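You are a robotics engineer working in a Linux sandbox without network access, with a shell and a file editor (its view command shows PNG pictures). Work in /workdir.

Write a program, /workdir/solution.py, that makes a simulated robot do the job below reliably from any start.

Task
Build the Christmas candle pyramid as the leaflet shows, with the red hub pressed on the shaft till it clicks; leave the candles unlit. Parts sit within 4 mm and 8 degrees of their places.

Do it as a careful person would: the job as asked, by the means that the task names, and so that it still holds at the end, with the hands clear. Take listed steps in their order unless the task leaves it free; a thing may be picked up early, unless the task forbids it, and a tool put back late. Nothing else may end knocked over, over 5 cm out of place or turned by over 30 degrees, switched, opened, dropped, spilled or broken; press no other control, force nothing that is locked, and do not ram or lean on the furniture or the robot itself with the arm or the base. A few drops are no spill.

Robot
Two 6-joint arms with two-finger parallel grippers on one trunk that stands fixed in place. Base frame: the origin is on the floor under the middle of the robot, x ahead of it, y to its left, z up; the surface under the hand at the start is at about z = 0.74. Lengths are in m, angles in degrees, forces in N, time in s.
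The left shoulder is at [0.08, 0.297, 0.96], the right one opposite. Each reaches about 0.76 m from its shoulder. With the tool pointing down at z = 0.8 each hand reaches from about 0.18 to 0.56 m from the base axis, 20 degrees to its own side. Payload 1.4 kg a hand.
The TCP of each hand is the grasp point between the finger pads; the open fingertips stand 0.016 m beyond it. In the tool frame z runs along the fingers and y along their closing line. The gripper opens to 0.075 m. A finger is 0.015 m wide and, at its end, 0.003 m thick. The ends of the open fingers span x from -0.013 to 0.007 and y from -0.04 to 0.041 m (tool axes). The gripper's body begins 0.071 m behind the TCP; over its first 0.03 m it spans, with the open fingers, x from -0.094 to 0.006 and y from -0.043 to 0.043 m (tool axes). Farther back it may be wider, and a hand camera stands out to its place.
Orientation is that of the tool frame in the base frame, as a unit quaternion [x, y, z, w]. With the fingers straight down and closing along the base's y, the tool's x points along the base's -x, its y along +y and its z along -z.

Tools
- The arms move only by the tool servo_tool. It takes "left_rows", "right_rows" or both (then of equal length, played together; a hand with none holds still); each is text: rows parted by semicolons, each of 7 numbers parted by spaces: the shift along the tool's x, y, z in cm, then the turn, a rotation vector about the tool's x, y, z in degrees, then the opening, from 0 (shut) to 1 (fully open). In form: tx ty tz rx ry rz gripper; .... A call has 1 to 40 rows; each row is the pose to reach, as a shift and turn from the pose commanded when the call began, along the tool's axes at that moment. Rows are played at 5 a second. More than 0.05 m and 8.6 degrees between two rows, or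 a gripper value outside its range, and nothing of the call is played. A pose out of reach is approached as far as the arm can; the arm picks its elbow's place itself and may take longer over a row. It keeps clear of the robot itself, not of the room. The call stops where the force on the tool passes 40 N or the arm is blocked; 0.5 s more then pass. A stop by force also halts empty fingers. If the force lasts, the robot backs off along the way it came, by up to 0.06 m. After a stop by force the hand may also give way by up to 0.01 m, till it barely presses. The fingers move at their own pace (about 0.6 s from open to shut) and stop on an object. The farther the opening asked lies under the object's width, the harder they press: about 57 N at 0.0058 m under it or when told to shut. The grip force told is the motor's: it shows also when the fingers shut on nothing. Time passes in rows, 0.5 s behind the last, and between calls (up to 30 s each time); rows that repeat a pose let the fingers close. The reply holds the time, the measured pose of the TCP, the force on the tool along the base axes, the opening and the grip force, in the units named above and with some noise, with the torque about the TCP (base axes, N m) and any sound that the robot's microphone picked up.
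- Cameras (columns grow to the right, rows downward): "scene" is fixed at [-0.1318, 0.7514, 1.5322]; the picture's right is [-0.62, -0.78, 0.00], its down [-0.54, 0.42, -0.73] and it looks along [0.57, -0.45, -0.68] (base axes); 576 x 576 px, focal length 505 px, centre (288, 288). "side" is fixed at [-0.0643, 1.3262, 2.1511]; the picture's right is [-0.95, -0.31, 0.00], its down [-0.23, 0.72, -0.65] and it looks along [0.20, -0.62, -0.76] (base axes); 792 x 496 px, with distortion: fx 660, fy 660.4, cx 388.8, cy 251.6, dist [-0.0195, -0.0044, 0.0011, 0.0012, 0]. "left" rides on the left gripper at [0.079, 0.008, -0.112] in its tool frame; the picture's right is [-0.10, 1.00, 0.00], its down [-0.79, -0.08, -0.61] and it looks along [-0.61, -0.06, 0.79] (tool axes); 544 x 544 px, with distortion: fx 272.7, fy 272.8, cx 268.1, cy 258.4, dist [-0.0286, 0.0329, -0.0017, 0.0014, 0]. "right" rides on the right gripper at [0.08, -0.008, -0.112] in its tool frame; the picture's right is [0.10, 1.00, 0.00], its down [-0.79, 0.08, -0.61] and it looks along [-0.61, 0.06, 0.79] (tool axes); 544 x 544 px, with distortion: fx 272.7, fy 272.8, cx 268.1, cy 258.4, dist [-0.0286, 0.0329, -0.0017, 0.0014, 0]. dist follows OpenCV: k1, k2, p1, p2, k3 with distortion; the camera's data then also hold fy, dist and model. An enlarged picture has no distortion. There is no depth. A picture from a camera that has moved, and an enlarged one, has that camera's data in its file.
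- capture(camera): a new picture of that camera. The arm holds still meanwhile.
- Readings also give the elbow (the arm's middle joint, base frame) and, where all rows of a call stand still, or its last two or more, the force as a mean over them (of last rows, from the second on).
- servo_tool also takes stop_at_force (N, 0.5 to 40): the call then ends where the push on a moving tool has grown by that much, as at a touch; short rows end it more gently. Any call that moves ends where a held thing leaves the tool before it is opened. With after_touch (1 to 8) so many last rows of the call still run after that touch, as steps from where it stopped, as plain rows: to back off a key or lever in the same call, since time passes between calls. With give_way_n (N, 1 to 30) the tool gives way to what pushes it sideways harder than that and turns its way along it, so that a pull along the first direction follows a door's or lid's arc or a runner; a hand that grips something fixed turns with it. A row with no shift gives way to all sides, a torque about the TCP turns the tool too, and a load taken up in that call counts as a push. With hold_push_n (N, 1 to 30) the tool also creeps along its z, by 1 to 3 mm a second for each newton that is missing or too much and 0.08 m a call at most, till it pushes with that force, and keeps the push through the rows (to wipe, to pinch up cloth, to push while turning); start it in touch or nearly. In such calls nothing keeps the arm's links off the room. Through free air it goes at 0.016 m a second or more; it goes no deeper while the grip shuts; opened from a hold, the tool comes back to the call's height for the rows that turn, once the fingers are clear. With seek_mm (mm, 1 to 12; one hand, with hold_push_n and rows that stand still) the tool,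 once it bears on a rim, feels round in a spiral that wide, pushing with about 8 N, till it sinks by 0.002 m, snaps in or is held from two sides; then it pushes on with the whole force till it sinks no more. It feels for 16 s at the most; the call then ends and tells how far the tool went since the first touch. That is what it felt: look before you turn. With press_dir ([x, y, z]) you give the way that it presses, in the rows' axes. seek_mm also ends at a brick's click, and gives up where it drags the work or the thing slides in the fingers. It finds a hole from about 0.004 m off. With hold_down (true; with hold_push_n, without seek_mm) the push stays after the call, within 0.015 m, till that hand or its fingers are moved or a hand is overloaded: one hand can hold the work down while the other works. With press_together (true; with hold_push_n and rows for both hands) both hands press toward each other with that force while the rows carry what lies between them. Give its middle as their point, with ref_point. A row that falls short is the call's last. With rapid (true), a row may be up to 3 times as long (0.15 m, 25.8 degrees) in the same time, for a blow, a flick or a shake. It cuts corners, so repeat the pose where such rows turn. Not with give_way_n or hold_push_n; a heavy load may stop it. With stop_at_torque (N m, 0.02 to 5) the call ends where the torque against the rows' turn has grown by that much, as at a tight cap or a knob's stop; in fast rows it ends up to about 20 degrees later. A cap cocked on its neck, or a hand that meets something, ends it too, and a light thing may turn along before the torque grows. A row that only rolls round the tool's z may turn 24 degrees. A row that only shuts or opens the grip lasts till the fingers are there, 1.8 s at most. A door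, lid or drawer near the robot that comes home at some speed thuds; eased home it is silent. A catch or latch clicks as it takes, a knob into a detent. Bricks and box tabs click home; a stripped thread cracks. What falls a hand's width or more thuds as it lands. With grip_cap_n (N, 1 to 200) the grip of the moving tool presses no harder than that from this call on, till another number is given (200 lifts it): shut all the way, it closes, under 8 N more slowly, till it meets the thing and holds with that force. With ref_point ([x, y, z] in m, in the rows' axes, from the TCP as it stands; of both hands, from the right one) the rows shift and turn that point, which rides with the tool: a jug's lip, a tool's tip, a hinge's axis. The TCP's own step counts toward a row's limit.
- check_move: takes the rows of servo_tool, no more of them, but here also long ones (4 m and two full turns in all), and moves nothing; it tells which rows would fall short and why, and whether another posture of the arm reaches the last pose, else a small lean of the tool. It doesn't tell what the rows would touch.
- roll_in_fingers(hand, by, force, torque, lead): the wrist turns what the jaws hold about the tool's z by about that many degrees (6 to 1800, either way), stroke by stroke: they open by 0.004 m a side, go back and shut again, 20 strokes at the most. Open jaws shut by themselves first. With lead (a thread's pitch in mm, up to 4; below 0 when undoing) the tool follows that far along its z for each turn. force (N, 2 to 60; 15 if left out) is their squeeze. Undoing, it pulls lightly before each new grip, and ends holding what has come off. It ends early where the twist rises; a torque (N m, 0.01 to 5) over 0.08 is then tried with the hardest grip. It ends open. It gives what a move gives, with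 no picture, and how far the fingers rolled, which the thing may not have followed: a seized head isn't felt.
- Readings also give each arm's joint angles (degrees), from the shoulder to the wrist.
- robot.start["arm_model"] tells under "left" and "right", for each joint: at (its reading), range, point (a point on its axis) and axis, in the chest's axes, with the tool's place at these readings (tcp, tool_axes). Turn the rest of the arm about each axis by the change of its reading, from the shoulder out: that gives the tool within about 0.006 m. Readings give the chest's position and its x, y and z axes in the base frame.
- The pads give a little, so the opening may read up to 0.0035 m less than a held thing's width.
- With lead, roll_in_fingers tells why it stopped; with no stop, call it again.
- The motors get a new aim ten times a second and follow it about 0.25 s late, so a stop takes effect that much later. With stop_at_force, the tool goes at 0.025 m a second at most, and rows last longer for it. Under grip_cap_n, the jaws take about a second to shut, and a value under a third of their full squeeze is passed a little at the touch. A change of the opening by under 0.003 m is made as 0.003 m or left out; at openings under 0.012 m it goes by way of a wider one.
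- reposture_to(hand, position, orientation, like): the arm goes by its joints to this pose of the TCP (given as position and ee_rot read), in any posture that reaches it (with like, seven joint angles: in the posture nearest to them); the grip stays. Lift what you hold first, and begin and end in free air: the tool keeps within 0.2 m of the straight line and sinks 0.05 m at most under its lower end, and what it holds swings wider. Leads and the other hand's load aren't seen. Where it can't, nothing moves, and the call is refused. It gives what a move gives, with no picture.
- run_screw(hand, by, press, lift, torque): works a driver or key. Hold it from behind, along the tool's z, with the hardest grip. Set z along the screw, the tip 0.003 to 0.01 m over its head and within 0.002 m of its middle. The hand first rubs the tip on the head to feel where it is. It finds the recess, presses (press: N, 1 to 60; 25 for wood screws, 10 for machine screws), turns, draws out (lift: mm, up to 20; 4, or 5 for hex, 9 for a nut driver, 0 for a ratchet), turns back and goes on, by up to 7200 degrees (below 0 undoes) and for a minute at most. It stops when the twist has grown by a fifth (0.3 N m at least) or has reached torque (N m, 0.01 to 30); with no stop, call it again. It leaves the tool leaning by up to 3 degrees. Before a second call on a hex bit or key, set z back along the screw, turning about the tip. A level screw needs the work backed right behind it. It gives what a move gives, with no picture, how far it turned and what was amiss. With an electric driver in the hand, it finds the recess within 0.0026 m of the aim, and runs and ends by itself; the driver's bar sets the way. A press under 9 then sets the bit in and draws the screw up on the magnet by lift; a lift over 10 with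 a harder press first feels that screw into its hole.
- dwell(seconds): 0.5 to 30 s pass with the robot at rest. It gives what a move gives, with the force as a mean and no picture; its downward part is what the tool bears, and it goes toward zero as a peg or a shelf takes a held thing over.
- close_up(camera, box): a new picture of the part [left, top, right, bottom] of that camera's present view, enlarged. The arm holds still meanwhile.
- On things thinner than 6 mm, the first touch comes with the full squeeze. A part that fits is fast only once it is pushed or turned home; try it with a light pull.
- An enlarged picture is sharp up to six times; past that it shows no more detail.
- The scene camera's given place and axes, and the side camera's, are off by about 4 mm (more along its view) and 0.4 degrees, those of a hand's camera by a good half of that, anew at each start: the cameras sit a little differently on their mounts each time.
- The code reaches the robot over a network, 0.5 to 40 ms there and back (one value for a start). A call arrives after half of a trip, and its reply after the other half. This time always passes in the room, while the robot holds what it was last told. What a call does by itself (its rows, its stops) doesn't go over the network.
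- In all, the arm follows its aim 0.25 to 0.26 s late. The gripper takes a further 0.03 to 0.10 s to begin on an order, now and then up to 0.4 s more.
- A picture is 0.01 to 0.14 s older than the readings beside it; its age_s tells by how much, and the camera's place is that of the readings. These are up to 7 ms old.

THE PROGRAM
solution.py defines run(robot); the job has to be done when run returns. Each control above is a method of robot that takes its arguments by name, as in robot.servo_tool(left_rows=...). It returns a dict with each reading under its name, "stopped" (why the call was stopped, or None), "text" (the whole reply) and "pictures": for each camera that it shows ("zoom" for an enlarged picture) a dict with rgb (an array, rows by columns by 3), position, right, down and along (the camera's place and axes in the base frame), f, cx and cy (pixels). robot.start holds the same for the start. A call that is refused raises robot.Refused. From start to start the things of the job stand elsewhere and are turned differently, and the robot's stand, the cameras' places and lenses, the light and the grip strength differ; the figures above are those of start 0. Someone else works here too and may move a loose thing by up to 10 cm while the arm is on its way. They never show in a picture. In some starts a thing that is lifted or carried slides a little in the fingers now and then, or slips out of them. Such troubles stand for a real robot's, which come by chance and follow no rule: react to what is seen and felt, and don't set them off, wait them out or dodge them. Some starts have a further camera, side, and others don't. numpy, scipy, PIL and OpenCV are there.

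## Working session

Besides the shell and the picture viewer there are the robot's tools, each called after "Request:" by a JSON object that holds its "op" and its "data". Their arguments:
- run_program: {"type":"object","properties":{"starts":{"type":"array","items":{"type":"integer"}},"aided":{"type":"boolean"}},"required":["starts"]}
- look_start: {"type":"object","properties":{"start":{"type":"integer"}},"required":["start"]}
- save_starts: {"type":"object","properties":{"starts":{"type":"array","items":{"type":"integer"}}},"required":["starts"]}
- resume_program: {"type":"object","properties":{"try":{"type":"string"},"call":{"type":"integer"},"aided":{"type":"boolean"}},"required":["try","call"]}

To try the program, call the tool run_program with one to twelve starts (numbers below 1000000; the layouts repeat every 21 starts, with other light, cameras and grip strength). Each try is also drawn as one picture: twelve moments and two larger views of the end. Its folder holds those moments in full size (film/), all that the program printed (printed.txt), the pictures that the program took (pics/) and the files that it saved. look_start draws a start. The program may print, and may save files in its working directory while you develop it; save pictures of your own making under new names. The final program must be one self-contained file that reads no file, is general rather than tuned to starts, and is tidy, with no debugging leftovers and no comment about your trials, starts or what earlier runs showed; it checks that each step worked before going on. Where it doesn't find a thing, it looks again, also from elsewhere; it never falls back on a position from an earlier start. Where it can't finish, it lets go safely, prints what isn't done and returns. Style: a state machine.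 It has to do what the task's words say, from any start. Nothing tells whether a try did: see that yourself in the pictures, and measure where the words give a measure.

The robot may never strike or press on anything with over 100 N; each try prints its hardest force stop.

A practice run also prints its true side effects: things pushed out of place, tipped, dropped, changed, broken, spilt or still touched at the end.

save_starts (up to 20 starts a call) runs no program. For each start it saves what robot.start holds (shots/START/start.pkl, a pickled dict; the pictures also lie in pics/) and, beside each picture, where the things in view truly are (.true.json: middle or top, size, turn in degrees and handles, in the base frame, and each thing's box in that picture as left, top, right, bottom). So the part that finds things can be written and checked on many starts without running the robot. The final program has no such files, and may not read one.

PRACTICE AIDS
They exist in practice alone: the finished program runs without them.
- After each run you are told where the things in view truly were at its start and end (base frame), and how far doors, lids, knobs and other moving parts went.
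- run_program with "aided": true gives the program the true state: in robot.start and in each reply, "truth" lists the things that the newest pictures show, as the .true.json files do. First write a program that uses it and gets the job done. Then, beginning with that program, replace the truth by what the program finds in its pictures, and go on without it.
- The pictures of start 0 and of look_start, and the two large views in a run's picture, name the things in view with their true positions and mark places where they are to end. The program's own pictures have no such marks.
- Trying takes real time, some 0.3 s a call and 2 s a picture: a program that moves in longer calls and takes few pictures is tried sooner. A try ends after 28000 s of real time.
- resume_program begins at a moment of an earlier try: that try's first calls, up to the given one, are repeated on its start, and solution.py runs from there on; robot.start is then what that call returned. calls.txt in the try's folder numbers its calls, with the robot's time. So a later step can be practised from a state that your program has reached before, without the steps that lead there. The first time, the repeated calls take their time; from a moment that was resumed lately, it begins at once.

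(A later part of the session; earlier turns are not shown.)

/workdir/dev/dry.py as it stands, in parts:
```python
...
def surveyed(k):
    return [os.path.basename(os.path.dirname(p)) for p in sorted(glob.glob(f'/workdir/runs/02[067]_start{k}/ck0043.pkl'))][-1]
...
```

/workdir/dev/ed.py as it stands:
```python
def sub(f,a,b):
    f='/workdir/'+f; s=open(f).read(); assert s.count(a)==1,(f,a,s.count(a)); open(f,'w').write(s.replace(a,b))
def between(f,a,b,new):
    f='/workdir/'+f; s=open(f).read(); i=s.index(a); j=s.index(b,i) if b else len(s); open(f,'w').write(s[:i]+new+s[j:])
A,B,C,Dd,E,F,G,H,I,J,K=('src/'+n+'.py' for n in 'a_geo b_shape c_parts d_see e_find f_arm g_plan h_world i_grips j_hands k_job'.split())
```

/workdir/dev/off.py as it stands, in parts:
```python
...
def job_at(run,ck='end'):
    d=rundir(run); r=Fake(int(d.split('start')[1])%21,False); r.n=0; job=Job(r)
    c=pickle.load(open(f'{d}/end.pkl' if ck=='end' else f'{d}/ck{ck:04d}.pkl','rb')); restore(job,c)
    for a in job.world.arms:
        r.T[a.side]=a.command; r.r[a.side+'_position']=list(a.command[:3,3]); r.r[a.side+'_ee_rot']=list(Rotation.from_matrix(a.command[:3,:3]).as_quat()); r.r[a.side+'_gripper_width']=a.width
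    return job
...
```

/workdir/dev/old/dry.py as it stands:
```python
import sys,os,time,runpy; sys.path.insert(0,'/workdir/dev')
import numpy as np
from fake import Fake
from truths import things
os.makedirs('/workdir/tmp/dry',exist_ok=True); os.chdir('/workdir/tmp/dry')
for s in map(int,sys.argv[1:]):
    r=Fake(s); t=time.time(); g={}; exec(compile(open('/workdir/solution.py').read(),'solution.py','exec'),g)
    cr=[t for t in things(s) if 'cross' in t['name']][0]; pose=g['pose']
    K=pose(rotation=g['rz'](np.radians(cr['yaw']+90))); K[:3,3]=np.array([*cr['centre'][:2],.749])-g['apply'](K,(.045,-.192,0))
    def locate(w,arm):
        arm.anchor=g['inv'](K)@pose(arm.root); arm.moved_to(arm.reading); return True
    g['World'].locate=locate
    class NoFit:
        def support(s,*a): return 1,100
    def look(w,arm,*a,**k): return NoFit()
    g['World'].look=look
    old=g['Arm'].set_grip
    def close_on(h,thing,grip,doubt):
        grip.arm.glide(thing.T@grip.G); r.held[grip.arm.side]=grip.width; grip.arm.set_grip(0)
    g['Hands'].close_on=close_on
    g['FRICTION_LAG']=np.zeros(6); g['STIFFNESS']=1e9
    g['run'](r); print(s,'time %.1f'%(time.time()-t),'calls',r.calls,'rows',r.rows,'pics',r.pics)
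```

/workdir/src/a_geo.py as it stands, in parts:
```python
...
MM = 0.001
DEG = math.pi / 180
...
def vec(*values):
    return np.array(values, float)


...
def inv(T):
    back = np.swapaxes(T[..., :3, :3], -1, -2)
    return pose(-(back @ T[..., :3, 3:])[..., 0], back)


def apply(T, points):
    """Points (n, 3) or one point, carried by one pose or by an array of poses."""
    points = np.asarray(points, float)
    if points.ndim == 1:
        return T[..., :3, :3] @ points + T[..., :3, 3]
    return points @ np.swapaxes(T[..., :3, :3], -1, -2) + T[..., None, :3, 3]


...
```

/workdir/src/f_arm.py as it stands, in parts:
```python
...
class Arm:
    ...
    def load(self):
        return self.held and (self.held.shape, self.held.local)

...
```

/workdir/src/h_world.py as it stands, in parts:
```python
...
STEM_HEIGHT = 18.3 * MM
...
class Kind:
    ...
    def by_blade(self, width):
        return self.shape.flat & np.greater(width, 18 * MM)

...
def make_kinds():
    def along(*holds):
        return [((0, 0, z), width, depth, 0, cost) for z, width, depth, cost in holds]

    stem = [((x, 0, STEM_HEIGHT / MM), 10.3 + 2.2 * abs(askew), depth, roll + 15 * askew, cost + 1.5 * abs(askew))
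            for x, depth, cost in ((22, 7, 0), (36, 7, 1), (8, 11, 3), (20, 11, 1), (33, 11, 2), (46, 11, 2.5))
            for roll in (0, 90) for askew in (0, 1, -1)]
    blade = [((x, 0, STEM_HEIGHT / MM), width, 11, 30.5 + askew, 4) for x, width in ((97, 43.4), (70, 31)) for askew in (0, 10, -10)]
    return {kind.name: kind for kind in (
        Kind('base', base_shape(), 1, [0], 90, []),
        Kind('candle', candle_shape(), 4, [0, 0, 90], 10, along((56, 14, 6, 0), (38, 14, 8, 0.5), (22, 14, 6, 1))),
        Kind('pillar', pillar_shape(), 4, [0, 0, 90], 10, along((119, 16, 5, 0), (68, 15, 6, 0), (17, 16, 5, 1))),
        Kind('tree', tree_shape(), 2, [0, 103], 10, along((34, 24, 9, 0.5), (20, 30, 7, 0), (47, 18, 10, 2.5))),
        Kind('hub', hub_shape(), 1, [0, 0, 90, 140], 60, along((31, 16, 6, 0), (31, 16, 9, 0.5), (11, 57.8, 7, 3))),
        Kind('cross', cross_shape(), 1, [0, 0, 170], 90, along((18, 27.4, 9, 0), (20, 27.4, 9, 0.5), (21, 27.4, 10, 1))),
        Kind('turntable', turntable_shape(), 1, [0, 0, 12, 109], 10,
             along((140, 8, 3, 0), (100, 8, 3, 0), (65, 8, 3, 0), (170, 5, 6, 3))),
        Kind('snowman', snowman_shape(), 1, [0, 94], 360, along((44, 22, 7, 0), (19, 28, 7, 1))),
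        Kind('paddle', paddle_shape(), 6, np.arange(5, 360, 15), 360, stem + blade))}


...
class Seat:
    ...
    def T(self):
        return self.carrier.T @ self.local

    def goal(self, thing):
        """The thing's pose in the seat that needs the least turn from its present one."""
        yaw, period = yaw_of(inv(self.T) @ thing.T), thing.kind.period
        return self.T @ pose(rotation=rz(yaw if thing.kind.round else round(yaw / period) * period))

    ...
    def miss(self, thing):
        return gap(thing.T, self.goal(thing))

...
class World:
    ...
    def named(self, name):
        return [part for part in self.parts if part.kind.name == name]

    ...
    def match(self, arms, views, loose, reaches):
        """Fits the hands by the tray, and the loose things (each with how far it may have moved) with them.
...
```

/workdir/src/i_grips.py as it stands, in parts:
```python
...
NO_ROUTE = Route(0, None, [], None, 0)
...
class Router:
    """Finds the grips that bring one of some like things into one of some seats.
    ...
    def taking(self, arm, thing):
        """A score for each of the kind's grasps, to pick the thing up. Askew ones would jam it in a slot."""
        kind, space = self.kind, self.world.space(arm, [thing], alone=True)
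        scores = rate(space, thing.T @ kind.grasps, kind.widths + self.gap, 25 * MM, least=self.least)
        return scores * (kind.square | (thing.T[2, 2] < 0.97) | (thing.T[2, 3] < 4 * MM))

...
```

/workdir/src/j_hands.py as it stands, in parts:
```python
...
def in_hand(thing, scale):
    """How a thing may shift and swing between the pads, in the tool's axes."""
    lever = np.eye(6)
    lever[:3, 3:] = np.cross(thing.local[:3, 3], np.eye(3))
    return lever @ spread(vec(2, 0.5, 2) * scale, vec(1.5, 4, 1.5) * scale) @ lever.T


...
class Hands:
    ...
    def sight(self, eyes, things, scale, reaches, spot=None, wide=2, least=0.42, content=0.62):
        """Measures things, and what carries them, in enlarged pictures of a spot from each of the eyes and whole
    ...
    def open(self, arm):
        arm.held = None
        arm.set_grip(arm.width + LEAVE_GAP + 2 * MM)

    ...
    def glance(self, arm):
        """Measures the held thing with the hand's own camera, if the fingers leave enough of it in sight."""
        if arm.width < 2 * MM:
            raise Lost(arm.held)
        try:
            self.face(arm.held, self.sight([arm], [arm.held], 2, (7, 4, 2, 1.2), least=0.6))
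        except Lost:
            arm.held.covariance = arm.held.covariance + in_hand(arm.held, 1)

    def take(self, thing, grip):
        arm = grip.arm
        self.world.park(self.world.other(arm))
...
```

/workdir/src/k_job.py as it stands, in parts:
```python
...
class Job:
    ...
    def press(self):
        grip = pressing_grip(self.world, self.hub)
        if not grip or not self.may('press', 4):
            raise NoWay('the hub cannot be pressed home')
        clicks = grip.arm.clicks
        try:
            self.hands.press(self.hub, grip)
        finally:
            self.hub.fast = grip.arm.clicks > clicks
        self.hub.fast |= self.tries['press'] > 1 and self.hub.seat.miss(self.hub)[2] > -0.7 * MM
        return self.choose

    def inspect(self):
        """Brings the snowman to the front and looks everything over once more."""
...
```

View /workdir/tmp/a.png

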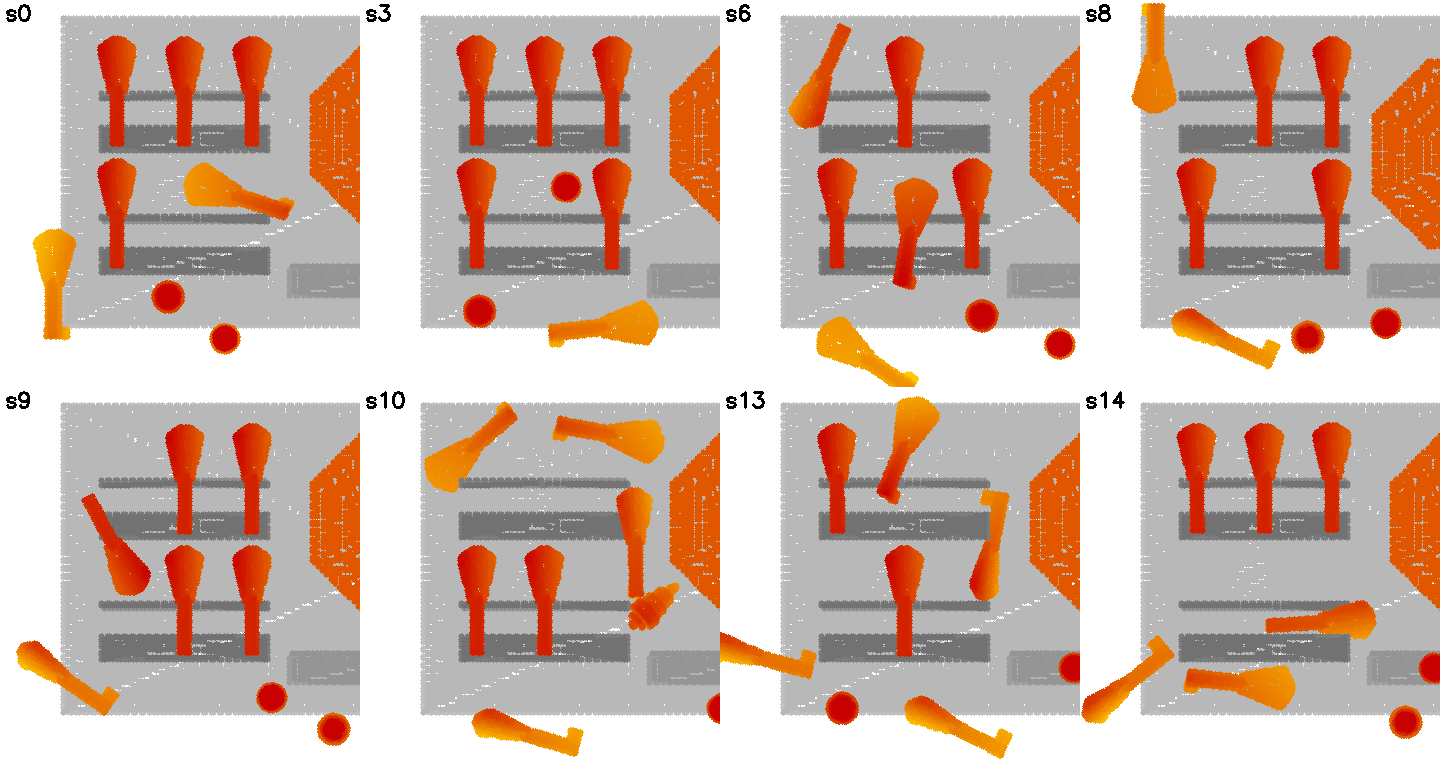

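```bash
cd /workdir/dev && cat > holds.py <<'EOF'
from dry import *
def bare(k):
    job=job_at(surveyed(k),43); w=job.world
    for t in w.parts:
        if t.kind.name not in('paddle','base'): t.known=False
    loose=[t for t in w.named('paddle') if t.known and not (t.T[2,2]>.97 and t.T[2,3]>4*MM)]
    for t in w.named('paddle'):
        if t not in loose: t.known=False
    return job,w,loose
if __name__=='__main__':
  for k in map(int,sys.argv[1:]):
    job,w,loose=bare(k); kind=w.kinds['paddle']
    x=np.round(apply(kind.grasps,(-.003,0,.006))[:,0]*1000)
    for t in loose:
        out=[]
        for tight in(0,1):
            r=Router(w,[t],[],job.base,NO_ROUTE,tight)
            s=np.max([r.taking(a,t) for a in w.arms],0)
            stem=~kind.by_blade(kind.widths)
            out.append('sq %.1f ask %.1f b43 %.1f b31 %.1f'%tuple(1000*s[m].max() for m in(stem&kind.square,stem&~kind.square,kind.widths>.04,(kind.widths>.03)&(kind.widths<.04))))
        roll=math.atan2(t.T[2,1],t.T[2,2])/DEG
        print(k,np.round(t.T[:3,3]*1000),'roll %.0f pitch %.0f yaw %.0f'%(roll,-math.asin(t.T[2,0])/DEG,math.atan2(t.T[1,0],t.T[0,0])/DEG),'stemz',np.round(apply(t.T,vec((0,0,.0183),(.05,0,.0183)))[:,2]*1000),' | '.join(out),flush=True)
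EOF
export OMP_NUM_THREADS=1 OPENBLAS_NUM_THREADS=1; (python3 holds.py 0 1 2 3 4 5 6 7 8 9 > ../tmp/o1 2>&1 & python3 holds.py 10 11 12 13 14 15 16 17 18 19 20 > ../tmp/o2 2>&1; wait); cat ../tmp/o1 ../tmp/o2
```

```text
0 [-76. 132.   3.] roll -33 pitch 9 yaw 72 stemz [18. 10.] sq 0.0 ask 5.1 b43 0.0 b31 0.0 | sq 5.3 ask 5.1 b43 3.8 b31 7.2
0 [-219.  377.   -6.] roll -51 pitch 4 yaw -1 stemz [6. 2.] sq 0.0 ask 0.0 b43 0.0 b31 7.1 | sq 3.5 ask 3.6 b43 4.7 b31 6.8
1 [-213.  100.   -0.] roll -94 pitch -14 yaw 64 stemz [-1. 11.] sq 0.0 ask 8.3 b43 0.0 b31 0.0 | sq 0.0 ask 9.0 b43 0.0 b31 0.0
3 [-230.  231.   -7.] roll -36 pitch 3 yaw -84 stemz [8. 6.] sq 0.0 ask 7.6 b43 7.6 b31 8.4 | sq 4.0 ask 9.9 b43 7.3 b31 8.1
4 [-167.  291.    4.] roll -34 pitch 10 yaw 80 stemz [19. 10.] sq 11.1 ask 9.0 b43 0.0 b31 6.4 | sq 12.9 ask 11.6 b43 5.5 b31 6.6
4 [104. 324.   0.] roll 8 pitch 2 yaw 163 stemz [19. 17.] sq 12.3 ask 13.0 b43 0.0 b31 0.0 | sq 12.3 ask 13.0 b43 0.0 b31 2.4
5 [-182.  148.    3.] roll -15 pitch 12 yaw -125 stemz [20.  9.] sq 8.6 ask 10.6 b43 0.0 b31 9.4 | sq 11.2 ask 11.5 b43 4.2 b31 8.8
6 [-164.  238.   18.] roll -33 pitch 10 yaw -9 stemz [33. 25.] sq 0.0 ask 8.9 b43 13.0 b31 0.0 | sq 6.8 ask 10.0 b43 13.0 b31 3.5
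6 [-270.  238.  -17.] roll -34 pitch -2 yaw 56 stemz [-2. -1.] sq 0.0 ask 0.0 b43 0.0 b31 7.0 | sq 0.0 ask 5.1 b43 4.5 b31 7.9
6 [113. 312.   0.] roll 8 pitch 2 yaw 156 stemz [18. 17.] sq 0.0 ask 10.4 b43 0.0 b31 0.0 | sq 0.0 ask 10.4 b43 0.0 b31 0.0
7 [-220.  166.   -6.] roll -28 pitch -10 yaw -9 stemz [10. 19.] sq 9.6 ask 12.8 b43 12.9 b31 8.5 | sq 11.2 ask 12.8 b43 11.8 b31 6.4
7 [-168.  364.    1.] roll -11 pitch -9 yaw -41 stemz [19. 26.] sq 13.0 ask 13.0 b43 12.5 b31 5.6 | sq 13.0 ask 13.0 b43 13.0 b31 6.3
8 [-233.  236.   -4.] roll -83 pitch -6 yaw 65 stemz [-2.  4.] sq 9.2 ask 9.1 b43 0.0 b31 0.0 | sq 10.7 ask 10.2 b43 0.0 b31 0.0
8 [138. 376.  -9.] roll -34 pitch -1 yaw 179 stemz [6. 7.] sq 0.0 ask 0.0 b43 0.0 b31 10.5 | sq 0.0 ask 2.5 b43 4.6 b31 9.7
9 [-190.  325.    4.] roll -84 pitch -1 yaw 55 stemz [6. 7.] sq 6.5 ask 5.8 b43 0.0 b31 0.0 | sq 6.9 ask 6.3 b43 0.0 b31 1.6
10 [ 96. 228.   3.] roll -39 pitch 8 yaw -100 stemz [17. 10.] sq 0.0 ask 6.9 b43 0.0 b31 0.0 | sq 7.1 ask 8.9 b43 0.0 b31 0.0
10 [-76. 146.   2.] roll 9 pitch 3 yaw 1 stemz [20. 17.] sq 13.0 ask 13.0 b43 0.0 b31 0.0 | sq 13.0 ask 13.0 b43 0.0 b31 5.7
10 [-233.  210.   -3.] roll -83 pitch -6 yaw 74 stemz [-1.  4.] sq 12.3 ask 8.4 b43 0.0 b31 0.0 | sq 12.7 ask 9.7 b43 0.0 b31 0.0
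10 [126. 291.   0.] roll -32 pitch 7 yaw 131 stemz [16. 10.] sq 6.1 ask 8.1 b43 0.0 b31 0.0 | sq 8.6 ask 9.2 b43 3.1 b31 3.0
11 [-224.  282.   -8.] roll -20 pitch 2 yaw -68 stemz [9. 7.] sq 5.8 ask 9.6 b43 0.0 b31 7.5 | sq 7.0 ask 9.9 b43 3.7 b31 7.5
11 [-115.  188.   14.] roll 11 pitch 10 yaw 49 stemz [32. 23.] sq 9.6 ask 11.3 b43 0.0 b31 7.0 | sq 8.5 ask 11.9 b43 0.0 b31 8.8
11 [ 18. 257.  17.] roll -21 pitch 17 yaw -12 stemz [34. 19.] sq 10.0 ask 12.7 b43 0.0 b31 12.4 | sq 10.0 ask 12.8 b43 0.0 b31 12.4
12 [-74. 274.   3.] roll -38 pitch 8 yaw -79 stemz [17. 10.] sq 0.0 ask 5.8 b43 0.0 b31 7.6 | sq 0.0 ask 8.8 b43 0.0 b31 8.4
12 [-189.  131.    5.] roll -86 pitch -1 yaw 112 stemz [6. 8.] sq 8.3 ask 11.6 b43 0.0 b31 0.0 | sq 8.6 ask 10.7 b43 0.0 b31 0.0
12 [114. 363.   1.] roll -31 pitch -4 yaw -159 stemz [17. 20.] sq 4.6 ask 8.2 b43 8.5 b31 13.0 | sq 6.5 ask 10.6 b43 8.5 b31 12.2
13 [ 27. 156.   4.] roll -84 pitch -7 yaw 169 stemz [ 6. 12.] sq 0.0 ask 0.0 b43 0.0 b31 0.0 | sq 4.1 ask 2.6 b43 0.0 b31 0.0
13 [-235.  133.   -5.] roll -83 pitch -6 yaw 64 stemz [-2.  3.] sq 9.5 ask 9.7 b43 0.0 b31 0.0 | sq 10.4 ask 10.1 b43 0.0 b31 0.0
13 [-147.  351.    4.] roll -85 pitch -1 yaw 75 stemz [6. 7.] sq 13.0 ask 13.0 b43 0.0 b31 0.0 | sq 13.0 ask 13.0 b43 0.0 b31 2.1
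13 [ 28. 256.  17.] roll -39 pitch 16 yaw -22 stemz [31. 16.] sq 7.8 ask 12.1 b43 0.0 b31 8.8 | sq 8.6 ask 12.1 b43 0.0 b31 9.9
14 [-114.  236.   -1.] roll 1 pitch 3 yaw -87 stemz [17. 14.] sq 0.0 ask 0.0 b43 0.0 b31 0.0 | sq 5.4 ask 3.5 b43 3.1 b31 2.9
14 [-185.  326.    3.] roll -39 pitch 8 yaw -96 stemz [17. 10.] sq 0.0 ask 6.5 b43 0.0 b31 0.0 | sq 6.4 ask 8.6 b43 4.1 b31 7.1
14 [-133.  368.    5.] roll -85 pitch -2 yaw 129 stemz [6. 8.] sq 10.7 ask 6.6 b43 0.0 b31 0.0 | sq 10.7 ask 7.4 b43 0.0 b31 4.6
15 [-120.  317.   14.] roll 15 pitch 13 yaw 141 stemz [31. 19.] sq 10.7 ask 9.7 b43 0.0 b31 0.0 | sq 9.8 ask 9.7 b43 0.0 b31 0.0
16 [-74. 152.   2.] roll -29 pitch -3 yaw -1 stemz [18. 21.] sq 12.6 ask 13.0 b43 13.0 b31 6.2 | sq 12.7 ask 13.0 b43 13.0 b31 5.4
16 [-250.  264.   -7.] roll -36 pitch 3 yaw -68 stemz [8. 5.] sq 8.7 ask 10.7 b43 6.7 b31 7.7 | sq 10.7 ask 12.8 b43 6.4 b31 7.5
17 [ 18. 135.   2.] roll -34 pitch 9 yaw -3 stemz [17. 10.] sq 0.0 ask 6.9 b43 0.0 b31 0.0 | sq 5.7 ask 6.8 b43 0.0 b31 5.2
18 [-49. 322.   1.] roll 1 pitch -9 yaw 170 stemz [19. 27.] sq 13.0 ask 13.0 b43 12.7 b31 12.7 | sq 13.0 ask 13.0 b43 12.7 b31 12.7
19 [-231.  124.   -7.] roll -36 pitch 3 yaw -85 stemz [8. 6.] sq 0.0 ask 7.7 b43 5.5 b31 8.3 | sq 2.0 ask 9.9 b43 7.2 b31 8.0
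19 [-180.  357.    2.] roll -14 pitch -8 yaw -32 stemz [20. 27.] sq 12.9 ask 13.0 b43 12.9 b31 6.4 | sq 12.9 ask 13.0 b43 13.0 b31 6.6
19 [ 26. 337.   3.] roll -33 pitch 9 yaw -5 stemz [18. 10.] sq 5.2 ask 7.0 b43 0.0 b31 0.0 | sq 5.0 ask 8.1 b43 0.0 b31 5.0
20 [-183.  339.    2.] roll -14 pitch 12 yaw -122 stemz [19.  9.] sq 12.7 ask 13.0 b43 0.0 b31 9.4 | sq 12.9 ask 13.0 b43 4.3 b31 9.3
```

```bash
cd /workdir && grep -h "^   width" runs/03[1-4]_*/dev.txt | awk '$3>10 && $3<15 && $3!=14.0 {printf "%.1f %.1f\n",$3,$2}' | sort -n -k1,1 -k2,2 | uniq -c | awk '{printf "%s:%s x%s  ",$2,$3,$1} END{print ""}'; echo; grep -H "^   width" runs/0[12]*/dev.txt runs/030*/dev.txt 2>/dev/null | awk '$4>12.6 && $4<15 && $4!=14.0 {print}' | head -30; grep -h "^   press " runs/034_*/dev.txt
```

```text
10.3:0.0 x4  10.3:8.6 x2  10.3:8.7 x5  10.3:8.8 x18  10.3:8.9 x6  10.3:9.0 x89  10.3:9.1 x17  10.3:9.2 x2  10.3:9.3 x1  10.3:9.5 x1  10.3:9.9 x1  10.3:10.0 x5  10.3:10.1 x2  10.3:10.4 x1  12.5:8.8 x1  12.5:8.9 x1  12.5:9.0 x5  12.5:9.1 x1  12.5:9.5 x2  12.5:9.7 x2  12.5:9.8 x1  12.5:9.9 x1  12.5:10.0 x2  12.5:10.1 x3  12.5:10.2 x1  12.5:10.3 x2  12.5:10.4 x5  12.5:10.6 x2  12.5:10.7 x1  12.5:10.8 x2  12.5:11.0 x1  12.5:11.8 x1  13.5:9.0 x3  13.5:9.1 x1  13.5:12.2 x1  13.5:12.3 x1  13.5:12.4 x1  13.5:12.5 x1  13.5:12.8 x1  13.5:12.9 x1  13.5:13.0 x1  13.8:13.4 x2  13.8:13.5 x1  13.8:13.6 x1  

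runs/016_start6/dev.txt:   width 20.299999999999997 14.6
   press left lead [-0.03  5.17  3.23  2.79 -0.65 -0.  ] miss [ 0.04 -0.38 -2.4 ]
   press left lead [-0.07  5.95  3.52  6.82 -0.98  0.01] miss [ 0.67  0.17 -1.49]
   press left lead [-0.02  5.9   3.65  7.72 -0.66 -0.06] miss [-0.74  0.4  -2.37]
   press left lead [-0.08  6.37  3.85 10.53  0.58  0.03] miss [-0.31 -0.96 -2.23]
   press left lead [-0.06  5.94  3.53  6.85  1.06  0.02] miss [-0.67 -0.89 -1.96]
   press left lead [-0.01  6.25  3.84 10.06  0.96 -0.  ] miss [-0.4   0.53 -1.78]
   press left lead [-0.03  5.46  3.24  3.41 -0.52 -0.  ] miss [-0.71  0.02 -1.67]
   press left lead [-0.06  6.22  3.87 10.1  -1.03 -0.01] miss [-0.08 -0.41 -1.64]
   press left lead [-0.04  5.86  3.4   5.73  1.91 -0.01] miss [-0.21 -1.18 -1.53]
   press left lead [-0.05  6.5   4.13 12.79  2.61  0.  ] miss [-0.24 -0.43 -1.79]
```

```bash
cd /workdir && for f in runs/031_*/dev.txt runs/032_*/dev.txt runs/033_*/dev.txt; do awk -v f=$f '/^== /{st=$2" "$4} /^   width/{ if ($3>13.2 && $3<13.9 && $2>11) {print "\n" f, st, $0; n=7} else if (n>0) {print "     ", st, $0}} /^!! /{if(n>0) print "     ",st,$0} /^   final/{if(n>0) print "     ",st,$0; n=0} /^== /{n--}' $f; done | cut -c1-170; cd dev; python3 - <<'EOF'
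import pickle,glob,numpy as np
for p in sorted(glob.glob('/workdir/runs/034_*/end.pkl')):
    c=pickle.load(open(p,'rb')); print(p.split('/')[-2],np.round(c['parts'][11]['local'][:3,3]*1000,1),np.round(c['parts'][13]['local'][:3,3]*1000,1),np.round(c['parts'][12]['local'][:3,3]*1000,1))
EOF
cd ..; for f in runs/03[1-4]_*/dev.txt; do awk -v f=$f '/^== /{st=$2" "$4} /^   route/{rt=$0} /^   width 0.0 10.3/{print f, st, rt}' $f; done | cut -c1-220
```

```text
runs/033_start1/dev.txt hand_over 1347    width 13.5 13.8
      hand_over 1363    width 8.9 10.3
      hand_over 1382    width 8.9 10.3
      put 1398    final [-0.28  0.23 -0.78  2.35  1.81  0.04] at [ 9.41 16.11  7.79]

runs/033_start1/dev.txt hand_over 1495    width 12.9 13.464750568396887
      put 1514 !! trouble NoWay('out of reach') 
      plan 1530 !! trouble NoWay('no grip brings the paddle to its place') 

runs/033_start10/dev.txt steer 1088    width 13.4 13.8
      put 1105    final [-0.51  0.04 -0.57  1.27  2.51  0.13] at [-9.1  16.13  7.57]

runs/033_start10/dev.txt hand_over 1147    width 13.4 13.8
      put 1164    final [-0.43  0.39 -0.73  2.21  0.69 -0.74] at [ 9.64 15.88  7.72]

runs/033_start10/dev.txt steer 1217    width 12.5 13.464750568396887

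runs/033_start10/dev.txt take 1230    width 13.0 13.464750568396887
      hand_over 1242 !! trouble Stopped('stopped in row 4 (left hand): the held thing left the tool; the commanded pose is now the measured one') 

runs/033_start12/dev.txt hand_over 993    width 12.8 13.464750568396887
      hand_over 993 !! trouble Stopped('the arm has fallen short') 
      recover 1011 !! trouble Stopped('the arm has fallen short') 
      recover 1013 !! trouble Stopped('the arm has fallen short') 
      recover 1015 !! trouble Stopped('the arm has fallen short') 
      recover 1017 !! trouble Stopped('the arm has fallen short') 
      recover 1019 !! trouble Stopped('the arm has fallen short') 
      recover 1021 !! trouble Stopped('the arm has fallen short') 

runs/033_start13/dev.txt take 1377    width 13.6 13.8
      put 1388    final [ 0.    0.   -1.07 -2.64 -0.26  0.34] at [-18.99   0.02   8.07]

runs/033_start3/dev.txt take 1216    width 12.200000000000001 13.464750568396887
      put 1231 !! trouble Stopped('stopped in row 11 (left hand): the held thing left the tool; the commanded pose is now the measured one') 
      survey 1238 !! trouble NoWay('not in sight: candle, candle, pillar, pillar, turntable') 
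      survey 1299 !! trouble NoWay('not in sight: snowman') 

runs/033_start4/dev.txt take 1339    width 12.4 13.464750568396887
      put 1354 !! trouble Stopped('stopped in row 14 (left hand): the held thing left the tool; the commanded pose is now the measured one') 
      survey 1361 !! trouble NoWay('not in sight: tree, snowman') 

runs/033_start9/dev.txt take 853    width 12.3 13.464750568396887
      put 865 !! trouble Stopped('stopped in row 4 (left hand): the held thing left the tool; the commanded pose is now the measured one') 
034_start42 [ 1.000e-01 -1.400e+00  1.654e+02] [-0.1 -0.6  5.7] [  1.   -0.3 132.4]
034_start43 [ -75.3 -343.2   -0.6] [-0.1 -0.3  5.8] [  0.6  -0.  133.1]
034_start44 [ -0.6  -0.6 165.6] [-0.   0.   5.7] [  0.8   0.6 132.9]
034_start45 [2.000e-01 1.000e-01 1.653e+02] [-0.3  0.2  5.4] [8.000e-01 1.000e-01 1.328e+02]
034_start46 [ -0.8   0.8 165.7] [-0.1  0.3  4.9] [ 9.000e-01 -1.000e-01  1.326e+02]
034_start47 [  0.4  -0.3 165.6] [-0.1 -0.5  5.7] [ -0.2  -0.3 132.4]
034_start48 [  0.3  -0.7 165.7] [-0.1  0.3  5.8] [  0.3   0.6 132.5]
034_start50 [-1.166e+02 -3.550e+02  2.000e-01] [ 0.2 -0.1  5.6] [  0.6   0.4 133.2]
034_start53 [ 1.000e-01 -2.000e-01  1.653e+02] [ 0.4 -1.   5.3] [  1.    0.3 132.9]
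034_start56 [ -0.2  -0.3 165.8] [ 0.3 -0.5  5.7] [  0.2  -0.8 133.1]
034_start57 [ -0.    0.6 165.8] [ 0.  -0.1  5.5] [  1.1  -0.4 132.8]
034_start60 [  1.1   0.9 165.6] [-0.3  0.3  5.7] [  0.5   0.9 132.7]
runs/033_start13/dev.txt take 1583    route paddle 1.1 [('left', 90, array([36., -4., 18.])), ('right', 36, array([ 6.,  0., 23.])), ('left', 69, array([37.,  0., 19.]))] turn 0 22.0s
runs/033_start13/dev.txt take 1659    route paddle 1.2 [('left', 90, array([36., -4., 18.])), ('right', 36, array([ 6.,  0., 23.])), ('left', 64, array([37., -2., 21.]))] turn 0 46.1s
runs/033_start13/dev.txt take 1795    route paddle 1.1 [('left', 90, array([46., -5., 18.])), ('right', 90, array([15.,  0., 17.])), ('left', 83, array([51.,  2., 19.]))] turn 0 34.6s
runs/033_start13/dev.txt take 1871    route paddle 0.9 [('left', 90, array([36., -4., 18.])), ('right', 24, array([ 5.,  0., 23.])), ('left', 52, array([37., -0., 19.]))] turn 0 11.8s
```

```bash
cd /workdir && for f in runs/03[0-4]_*/dev.txt; do awk -v f=$f '/^== /{st=$2" "$4} /^   route/{rt=$0} /^   width/{if (st ~ /take/ && rt ~ /paddle/) {split(rt,a," "); if (a[3]<5.5 || $3>18) {print f, st, substr(rt,16,60), "W", $2, $3; n=3}}} /^!! /{if(n>0) print "        ",st,substr($0,1,110)} /^== /{n--}' $f; done | cut -c6-200
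```

```text
033_start1/dev.txt take 1635  3.4 [('left', 16, array([33., -1., 23.]))] turn 0 1.0s W 8.9 12.454502723353606
033_start10/dev.txt take 1049  3.8 [('left', 21, array([20., -1., 23.]))] turn 0 46.1s W 8.8 12.454502723353606
033_start10/dev.txt take 1230  3.9 [('left', 62, array([19., -4., 21.])), ('right', 69, ar W 13.0 13.464750568396887
    hand_over 1242 !! trouble Stopped('stopped in row 4 (left hand): the held thing left the tool; the commanded pose is now the 
033_start12/dev.txt take 909  5.0 [('left', 33, array([20., -3., 23.]))] turn 0 1.0s W 9.1 13.464750568396887
033_start13/dev.txt take 1421  4.7 [('left', 76, array([35., -4., 19.]))] turn 0 1.8s W 10.4 12.454502723353606
    put 1433 !! trouble NoWay('out of reach') 
033_start13/dev.txt take 1583  1.1 [('left', 90, array([36., -4., 18.])), ('right', 36, ar W 0.0 10.30000000002545
    take 1583 !! trouble Lost('the paddle is not where it was') 
033_start13/dev.txt take 1659  1.2 [('left', 90, array([36., -4., 18.])), ('right', 36, ar W 0.0 10.30000000002545
    take 1659 !! trouble Lost('the paddle is not where it was') 
033_start13/dev.txt take 1795  1.1 [('left', 90, array([46., -5., 18.])), ('right', 90, ar W 0.0 10.30000000002545
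    take 1795 !! trouble Lost('the paddle is not where it was') 
033_start13/dev.txt take 1871  0.9 [('left', 90, array([36., -4., 18.])), ('right', 24, ar W 0.0 10.30000000002545
    take 1871 !! trouble Lost('the paddle is not where it was') 
    survey 1910 !! trouble NoWay('not in sight: snowman') 
034_start42/dev.txt take 855  9.0 [('left', 144, array([71.,  2., 12.])), ('right', 60, a W 0.0 31.0
    take 855 !! trouble Lost('the paddle is not where it was') 
034_start42/dev.txt take 958  3.1 [('left', 41, array([74., -4., 22.])), ('right', 90, ar W 1.0 31.0
    take 958 !! trouble Lost('the paddle is not where it was') 
034_start42/dev.txt take 1007  2.7 [('left', 30, array([75., -3., 23.])), ('right', 90, ar W 27.3 31.0
034_start42/dev.txt take 1137  0.0 [('left', 101, array([46., -6., 17.])), ('right', 48, a W 10.0 12.5
    plan 1195 !! trouble NoWay('no grip brings the paddle to its place') 
034_start44/dev.txt take 807  5.0 [('right', 60, array([31.,  0., 25.]))] turn 0 1.4s W 8.8 10.3
034_start44/dev.txt take 1311  4.0 [('left', 42, array([33.,  0., 25.]))] turn 0 3.4s W 8.8 10.3
034_start45/dev.txt take 1217  3.9 [('left', 40, array([66., -3., 22.])), ('right', 120, a W 11.5 31.0
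    take 1217 !! trouble Lost('the paddle is not where it was') 
034_start46/dev.txt take 1165  5.2 [('left', 48, array([19.,  0., 25.]))] turn 0 0.2s W 9.0 10.3
034_start47/dev.txt take 1302  5.3 [('right', 45, array([33.,  0., 25.]))] turn 0 1.6s W 9.1 10.3
034_start48/dev.txt take 763  5.1 [('left', 47, array([20.,  2., 25.]))] turn 0 1.1s W 9.0 12.5
034_start48/dev.txt take 1016  9.0 [('left', 49, array([98., -4., 23.])), ('right', 75, ar W 41.0 43.4
034_start48/dev.txt take 1111  3.2 [('left', 35, array([73., -3., 24.])), ('right', 150, a W 9.0 31.0
    take 1111 !! trouble Lost('the paddle is not where it was') 
034_start48/dev.txt take 1169  2.3 [('left', 21, array([75., -2., 23.])), ('right', 150, a W 29.3 31.0
034_start48/dev.txt take 1495  1.9 [('right', 144, array([69.,  2., 12.])), ('left', 60, a W 0.0 31.0
    take 1495 !! trouble Lost('the paddle is not where it was') 
034_start48/dev.txt take 1582  2.0 [('right', 144, array([96.,  2., 12.])), ('left', 60, a W 41.0 43.4
    take 1582 !! trouble Stopped('stopped in row 3 (right hand): the held thing left the tool; the commanded pose is now the
034_start48/dev.txt take 1668  2.5 [('right', 36, array([96., -2., 24.])), ('left', 48, ar W 41.0 43.4
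    hand_over 1696 !! trouble Short('the arm has fallen short') 
034_start56/dev.txt take 1227  4.3 [('left', 75, array([15., -4., 19.])), ('right', 90, ar W 10.1 12.5
034_start56/dev.txt take 1298  3.9 [('right', 75, array([23., -6., 20.])), ('left', 48, ar W 9.9 12.5
034_start56/dev.txt take 1383  3.2 [('left', 30, array([22.,  0., 19.]))] turn 45 4.0s W 9.0 10.3
034_start57/dev.txt take 1163  5.0 [('left', 33, array([45.,  2., 25.]))] turn 0 1.3s W 9.0 12.5
034_start57/dev.txt take 1321  4.9 [('left', 36, array([34.,  0., 25.]))] turn 0 0.3s W 8.8 10.3
```

```bash
cd /workdir && cat > dev/glances.py <<'EOF'
import glob,re,sys,collections
C=collections.Counter()
for f in sorted(glob.glob('/workdir/runs/'+sys.argv[1]+'/dev.txt')):
    blocks=open(f).read().split('\n== ')
    for b in blocks:
        st=b.split()[0]
        if st not in('take','hand_over') or '!! ' in b: continue
        L=b.split('\n'); i=[k for k,l in enumerate(L) if l.startswith('   width')][-1]
        sup=[(l.split()[0],)+tuple(map(float,l.split()[1].split('/'))) for l in L[i:] if re.match(r'       \w+ +\d\.\d\d/',l)]
        if not sup: continue
        ok=sup[0][1]>=.6 and sup[0][2]>=20 or len(sup)>1 and sup[1][1]>max(.6,sup[0][1]+.12)
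        C[sup[0][0],ok]+=1
        if not ok: print(f.split('/')[-2],b.split('\n')[0],sup,[l.split()[1] for l in L[i:] if 'look' in l],L[i].split()[1:])
print(C)
EOF
python3 dev/glances.py '034_*'
```

```text
034_start42 hand_over call 111 cpu 50 [('snowman', 0.49, 137.0), ('snowman', 0.5, 137.0)] ['41', '42'] ['26.0', '28.0']
034_start42 take call 179 cpu 55 [('tree', 0.46, 160.0), ('tree', 0.47, 160.0)] ['59', '60'] ['22.3', '24.0']
034_start42 take call 216 cpu 59 [('tree', 0.51, 172.0), ('tree', 0.57, 204.0)] ['74', '75'] ['22.2', '24.0']
034_start42 take call 544 cpu 95 [('candle', 0.56, 61.0), ('candle', 0.68, 63.0)] ['152', '153'] ['12.7', '14.0']
034_start43 take call 160 cpu 56 [('tree', 0.41, 130.0), ('tree', 0.4, 177.0)] ['48', '49'] ['16.6', '18.000000000000004']
034_start43 take call 420 cpu 86 [('candle', 0.51, 53.0), ('candle', 0.45, 49.0)] ['109', '110'] ['12.5', '14.0']
034_start44 take call 493 cpu 93 [('candle', 0.32, 38.0), ('candle', 0.27, 41.0)] ['128', '129'] ['12.5', '14.0']
034_start44 take call 549 cpu 99 [('candle', 0.38, 40.0), ('candle', 0.33, 40.0)] ['143', '144'] ['12.5', '14.0']
034_start45 take call 142 cpu 54 [('tree', 0.47, 164.0), ('tree', 0.52, 225.0)] ['44', '45'] ['22.4', '24.0']
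034_start45 take call 665 cpu 93 [('candle', 0.57, 42.0), ('candle', 0.57, 42.0)] ['161', '162'] ['12.6', '14.0']
034_start46 take call 216 cpu 58 [('tree', 0.48, 264.0), ('tree', 0.49, 259.0)] ['60', '61'] ['16.1', '18.000000000000004']
034_start47 take call 664 cpu 98 [('tree', 0.53, 144.0), ('tree', 0.64, 141.0)] ['189', '190'] ['16.299999999999997', '18.000000000000004']
034_start47 take call 1004 cpu 129 [('candle', 0.48, 50.0), ('candle', 0.58, 48.0)] ['266', '267'] ['12.8', '14.0']
034_start47 take call 1058 cpu 134 [('candle', 0.35, 40.0), ('candle', 0.47, 47.0)] ['281', '282'] ['12.8', '14.0']
034_start48 take call 130 cpu 50 [('tree', 0.58, 207.0), ('tree', 0.54, 211.0)] ['41', '42'] ['22.2', '24.0']
034_start48 take call 481 cpu 84 [('candle', 0.48, 44.0), ('candle', 0.47, 43.0)] ['122', '123'] ['13.0', '14.0']
034_start48 take call 543 cpu 89 [('candle', 0.48, 56.0), ('candle', 0.37, 43.0)] ['136', '137'] ['13.0', '14.0']
034_start48 take call 1169 cpu 193 [('paddle', 0.23, 240.0), ('paddle', 0.46, 217.0)] ['296', '297'] ['29.3', '31.0']
034_start50 take call 121 cpu 51 [('tree', 0.59, 215.0), ('tree', 0.59, 212.0)] ['35', '36'] ['22.3', '24.0']
034_start50 take call 449 cpu 80 [('candle', 0.31, 39.0), ('candle', 0.44, 48.0)] ['110', '111'] ['12.6', '14.0']
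034_start53 take call 123 cpu 51 [('tree', 0.54, 164.0), ('tree', 0.52, 163.0)] ['35', '36'] ['22.3', '24.0']
034_start53 take call 160 cpu 58 [('tree', 0.42, 208.0), ('tree', 0.33, 154.0)] ['49', '50'] ['28.400000000000002', '30.0']
034_start53 take call 586 cpu 109 [('candle', 0.23, 53.0), ('candle', 0.53, 53.0)] ['160', '161'] ['13.0', '14.0']
034_start53 take call 647 cpu 115 [('candle', 0.31, 49.0), ('candle', 0.47, 45.0)] ['175', '176'] ['12.8', '14.0']
034_start56 take call 127 cpu 51 [('tree', 0.58, 221.0), ('tree', 0.64, 219.0)] ['37', '38'] ['22.5', '24.0']
034_start56 take call 160 cpu 54 [('tree', 0.53, 156.0), ('tree', 0.58, 143.0)] ['46', '47'] ['16.400000000000002', '18.000000000000004']
034_start56 take call 373 cpu 67 [('pillar', 0.59, 173.0), ('pillar', 0.58, 172.0)] ['93', '94'] ['14.1', '15.0']
034_start57 take call 127 cpu 51 [('tree', 0.54, 169.0), ('tree', 0.6, 167.0)] ['38', '39'] ['22.5', '24.0']
034_start57 take call 393 cpu 113 [('tree', 0.57, 150.0), ('tree', 0.2, 166.0)] ['118', '119'] ['22.5', '24.0']
034_start57 take call 836 cpu 154 [('candle', 0.36, 44.0), ('candle', 0.46, 46.0)] ['220', '221'] ['12.6', '14.0']
034_start57 take call 902 cpu 159 [('candle', 0.27, 44.0), ('candle', 0.51, 43.0)] ['235', '236'] ['12.7', '14.0']
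034_start60 take call 631 cpu 101 [('tree', 0.25, 204.0), ('tree', 0.19, 187.0)] ['175', '176'] ['22.2', '24.0']
Counter({('paddle', True): 75, ('pillar', True): 49, ('candle', True): 33, ('snowman', True): 17, ('tree', False): 15, ('candle', False): 14, ('tree', True): 14, ('turntable', True): 12, ('cross', True): 12, ('hub', True): 10, ('snowman', False): 1, ('paddle', False): 1, ('pillar', False): 1})
```

```bash
cd /workdir/dev && cat > e4.py <<'EOF'
from ed import *
sub(H,'''    blade = [((x, 0, STEM_HEIGHT / MM), width, 11, 30.5 + askew, 4) for x, width in ((97, 43.4), (70, 31)) for askew in (0, 10, -10)]
''','''    blade = [((97, 0, STEM_HEIGHT / MM), 43.4, 11, 30.5 + askew, 6 + abs(askew) / 10) for askew in (0, 10, -10)]
''')
sub(J,'''        """Measures the held thing with the hand's own camera, if the fingers leave enough of it in sight."""''',
'''        """Measures the held thing with the hand's own camera. The fingers may hide too much of any but a paddle."""''')
sub(J,'''        except Lost:
            arm.held.covariance = arm.held.covariance + in_hand(arm.held, 1)
''','''        except Lost:
            arm.held.covariance = arm.held.covariance + in_hand(arm.held, 1)
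            if arm.held.shape.flat:
                raise
''')
sub(K,'''self.hub.seat.miss(self.hub)[2] > -0.7 * MM
''','''self.hub.seat.miss(self.hub)[2] > -0.7 * MM
        if self.hub.fast:
            self.hub.local = inv(self.turntable.T) @ self.hub.seat.goal(self.hub)
''')
EOF
python3 e4.py; cd ..; for s in 47 53 57 60; do echo "--- $s";  awk '/^== /{st=$2" "$4} /^   route/{rt=$2; if(rt=="tree") print st,$0} /^!! /{print st, rt, substr($0,11,120)} /^   final/{if(rt=="tree") print st,$0}' runs/034_start$s/dev.txt | cut -c1-200; done
```

```text
--- 47
plan 212    route tree 10.4 [('left', 30, array([ 1.,  1., 36.]))] turn 0 1.3s
plan 224    route tree 11.8 [] turn 0 0.0s
put 224 tree  Blocked('it does not go in') 
plan 310    route tree 10.1 [] turn 0 0.0s
put 310 tree  Blocked('it does not go in') 
plan 400    route tree 10.2 [] turn 0 0.0s
put 400 tree  Blocked('it does not go in') 
plan 486    route tree 10.6 [] turn 0 0.0s
put 486 tree  Blocked('it does not go in') 
plan 624    route tree 9.1 [('right', 54, array([ 1., -2., 50.]))] turn 0 1.2s
plan 635    route tree 10.9 [] turn 0 0.0s
put 635    final [ 0.08 -0.27 -0.35  0.25  0.07 -0.01] at [17.25 30.18 16.35]
plan 664    route tree 7.1 [('left', 30, array([ 2.,  1., 50.]))] turn 0 0.7s
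plan 676    route tree 11.6 [] turn 0 0.0s
put 676 tree  Short('the arm has fallen short') 
plan 706    route tree 7.9 [] turn 0 0.0s
put 706    final [ 0.18 -0.63  0.27  2.08 -0.25 -0.01] at [ 16.92 -30.61  15.73]
steer 1340 paddle  Lost('the paddle is not where it was') 
--- 53
plan 123    route tree 12.5 [('left', 0, array([ 0.,  0., 37.]))] turn 0 1.1s
plan 135    route tree 13.0 [] turn 0 0.0s
put 135    final [-0.38 -0.4  -0.46 -0.18  0.15 -0.  ] at [18.03 30.5  16.46]
plan 160    route tree 9.2 [('left', 105, array([ 0.,  1., 20.])), ('right', 54, array([-2.,  1., 50.]))] turn 0 4.9s
plan 175    route tree 9.2 [('left', 105, array([ 0.,  1., 21.])), ('right', 54, array([-2.,  1., 50.]))] turn 0 0.2s
hand_over 175 tree  Lost('the tree is not where it was') 
plan 192    route tree 9.2 [('left', 106, array([ 0.,  3., 18.])), ('right', 54, array([-2.,  1., 50.]))] turn 0 0.3s
hand_over 192 tree  Lost('the tree is not where it was') 
plan 211    route tree 9.2 [('left', 106, array([-0.,  0., 21.])), ('right', 54, array([-2.,  1., 50.]))] turn 0 0.2s
hand_over 211 tree  Lost('the tree is not where it was') 
plan 229    route tree 9.2 [('left', 106, array([ 0.,  1., 20.])), ('right', 54, array([-2.,  1., 50.]))] turn 0 0.3s
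hand_over 229 tree  Lost('the tree is not where it was') 
plan 289    route tree 9.2 [('left', 135, array([ 0.,  1., 19.])), ('right', 54, array([-2.,  1., 50.]))] turn 0 6.2s
plan 301    route tree 9.3 [('left', 135, array([ 0.,  0., 18.])), ('right', 54, array([-2.,  1., 50.]))] turn 0 0.2s
plan 318    route tree 11.6 [] turn 0 0.0s
put 318    final [-0.6  -0.53 -0.49  0.32  0.19 -0.  ] at [ 18.27 -30.08  16.49]
plan 1207    route tree 0.0 [] turn 0 3.6s
plan 1207 tree  NoWay('no grip brings the tree to its place') 
plan 1249    route tree 0.0 [] turn 0 5.1s
plan 1249 tree  NoWay('no grip brings the tree to its place') 
plan 1291    route tree 0.0 [] turn 0 2.1s
plan 1291 tree  NoWay('no grip brings the tree to its place') 
plan 1339    route tree 0.0 [] turn 0 4.0s
plan 1339 tree  NoWay('no grip brings the tree to its place') 
plan 1384    route tree 0.0 [] turn 0 1.9s
plan 1384 tree  NoWay('no grip brings the tree to its place') 
plan 1426    route tree 0.0 [] turn 0 2.0s
plan 1426 tree  NoWay('no grip brings the tree to its place') 
plan 1468    route tree 0.0 [] turn 0 2.4s
plan 1468 tree  NoWay('no grip brings the tree to its place') 
plan 1510    route tree 0.0 [] turn 0 2.5s
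plan 1510 tree  NoWay('no grip brings the tree to its place') 
plan 1552    route tree 0.0 [] turn 0 2.3s
plan 1552 tree  NoWay('no grip brings the tree to its place') 
plan 1597    route tree 0.0 [] turn 0 2.4s
plan 1597 tree  NoWay('no grip brings the tree to its place') 
--- 57
plan 127    route tree 12.5 [('left', 0, array([ 0.,  0., 37.]))] turn 0 0.8s
plan 139    route tree 12.9 [] turn 0 0.0s
put 139    final [-0.33 -0.34 -0.57 -0.01  0.05 -0.  ] at [17.97 30.43 16.56]
plan 164    route tree 4.8 [('left', 105, array([ 0.,  1., 20.])), ('right', 60, array([-3., -2., 50.]))] turn 0 5.9s
plan 183    route tree 8.8 [('left', 105, array([-0.,  0., 20.])), ('right', 54, array([-2.,  2., 50.]))] turn 0 0.2s
hand_over 183 tree  Lost('the tree is not where it was') 
plan 201    route tree 8.8 [('left', 104, array([-0., -0., 20.])), ('right', 54, array([-2.,  2., 50.]))] turn 0 0.2s
hand_over 201 tree  Lost('the tree is not where it was') 
plan 219    route tree 8.8 [('left', 104, array([-0., -0., 20.])), ('right', 54, array([-2.,  2., 50.]))] turn 0 0.2s
hand_over 219 tree  Lost('the tree is not where it was') 
plan 239    route tree 8.8 [('left', 104, array([-0.,  0., 20.])), ('right', 54, array([-2.,  2., 50.]))] turn 0 0.3s
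hand_over 239 tree  Lost('the tree is not where it was') 
plan 299    route tree 2.3 [('left', 45, array([ 0.,  2., 36.]))] turn 30 5.2s
plan 314    route tree 2.5 [('left', 45, array([ 0.,  2., 36.]))] turn 0 0.5s
take 314 tree  Stopped('stopped in row 1 (left hand): the force on the tool passed its limit at 42 N (the readings are from after the 
plan 366    route tree 2.6 [('left', 60, array([ 0.,  4., 48.]))] turn 165 15.9s
plan 393    route tree 4.1 [('left', 60, array([ 0.,  3., 35.]))] turn 0 1.0s
plan 404    route tree 3.7 [] turn 0 0.0s
put 404 tree  Blocked('it does not go in') 
plan 522    route tree 0.9 [] turn 0 0.0s
put 522    final [-0.56 -1.98 -0.22  0.33  0.02 -0.  ] at [ 15.87 -31.57  16.22]
plan 1418 snowman  NoWay('no grip brings the snowman to its place') 
plan 1463 snowman  NoWay('no grip brings the snowman to its place') 
plan 1501 snowman  NoWay('no grip brings the snowman to its place') 
plan 1596 snowman  NoWay('no grip brings the snowman to its place') 
plan 1634 snowman  NoWay('no grip brings the snowman to its place') 
plan 1673 snowman  NoWay('no grip brings the snowman to its place') 
plan 1719 snowman  NoWay('no grip brings the snowman to its place') 
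plan 1757 snowman  NoWay('no grip brings the snowman to its place') 
plan 1796 snowman  NoWay('no grip brings the snowman to its place') 
plan 1835 snowman  NoWay('no grip brings the snowman to its place') 
--- 60
plan 130    route tree 10.5 [('left', 30, array([ 2., -1., 36.]))] turn 0 1.6s
plan 142    route tree 12.0 [] turn 0 0.0s
put 142 tree  Blocked('it does not go in') 
plan 233    route tree 10.1 [] turn 0 0.0s
put 233 tree  Blocked('it does not go in') 
plan 324    route tree 11.2 [] turn 0 0.0s
put 324 tree  Blocked('it does not go in') 
plan 410    route tree 10.5 [] turn 0 0.0s
put 410 tree  Blocked('it does not go in') 
plan 545    route tree 8.8 [('right', 54, array([-2.,  1., 50.]))] turn 0 1.1s
take 545 tree  Short('the arm has fallen short') 
plan 594    route tree 8.8 [('right', 54, array([-2., -2., 50.]))] turn 0 1.3s
plan 606    route tree 10.9 [] turn 0 0.0s
put 606    final [ 0.12 -0.2  -0.37  0.09  0.02  0.  ] at [ 17.31 -30.17  16.36]
plan 631    route tree 7.2 [('left', 45, array([-1.,  2., 36.]))] turn 0 0.4s
plan 643    route tree 9.8 [] turn 0 0.0s
put 643    final [-0.22  0.66 -0.3   0.64 -0.05 -0.  ] at [17.96 29.79 16.3 ]
take 1160 hub  Lost('the hub is not where it was') 
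```

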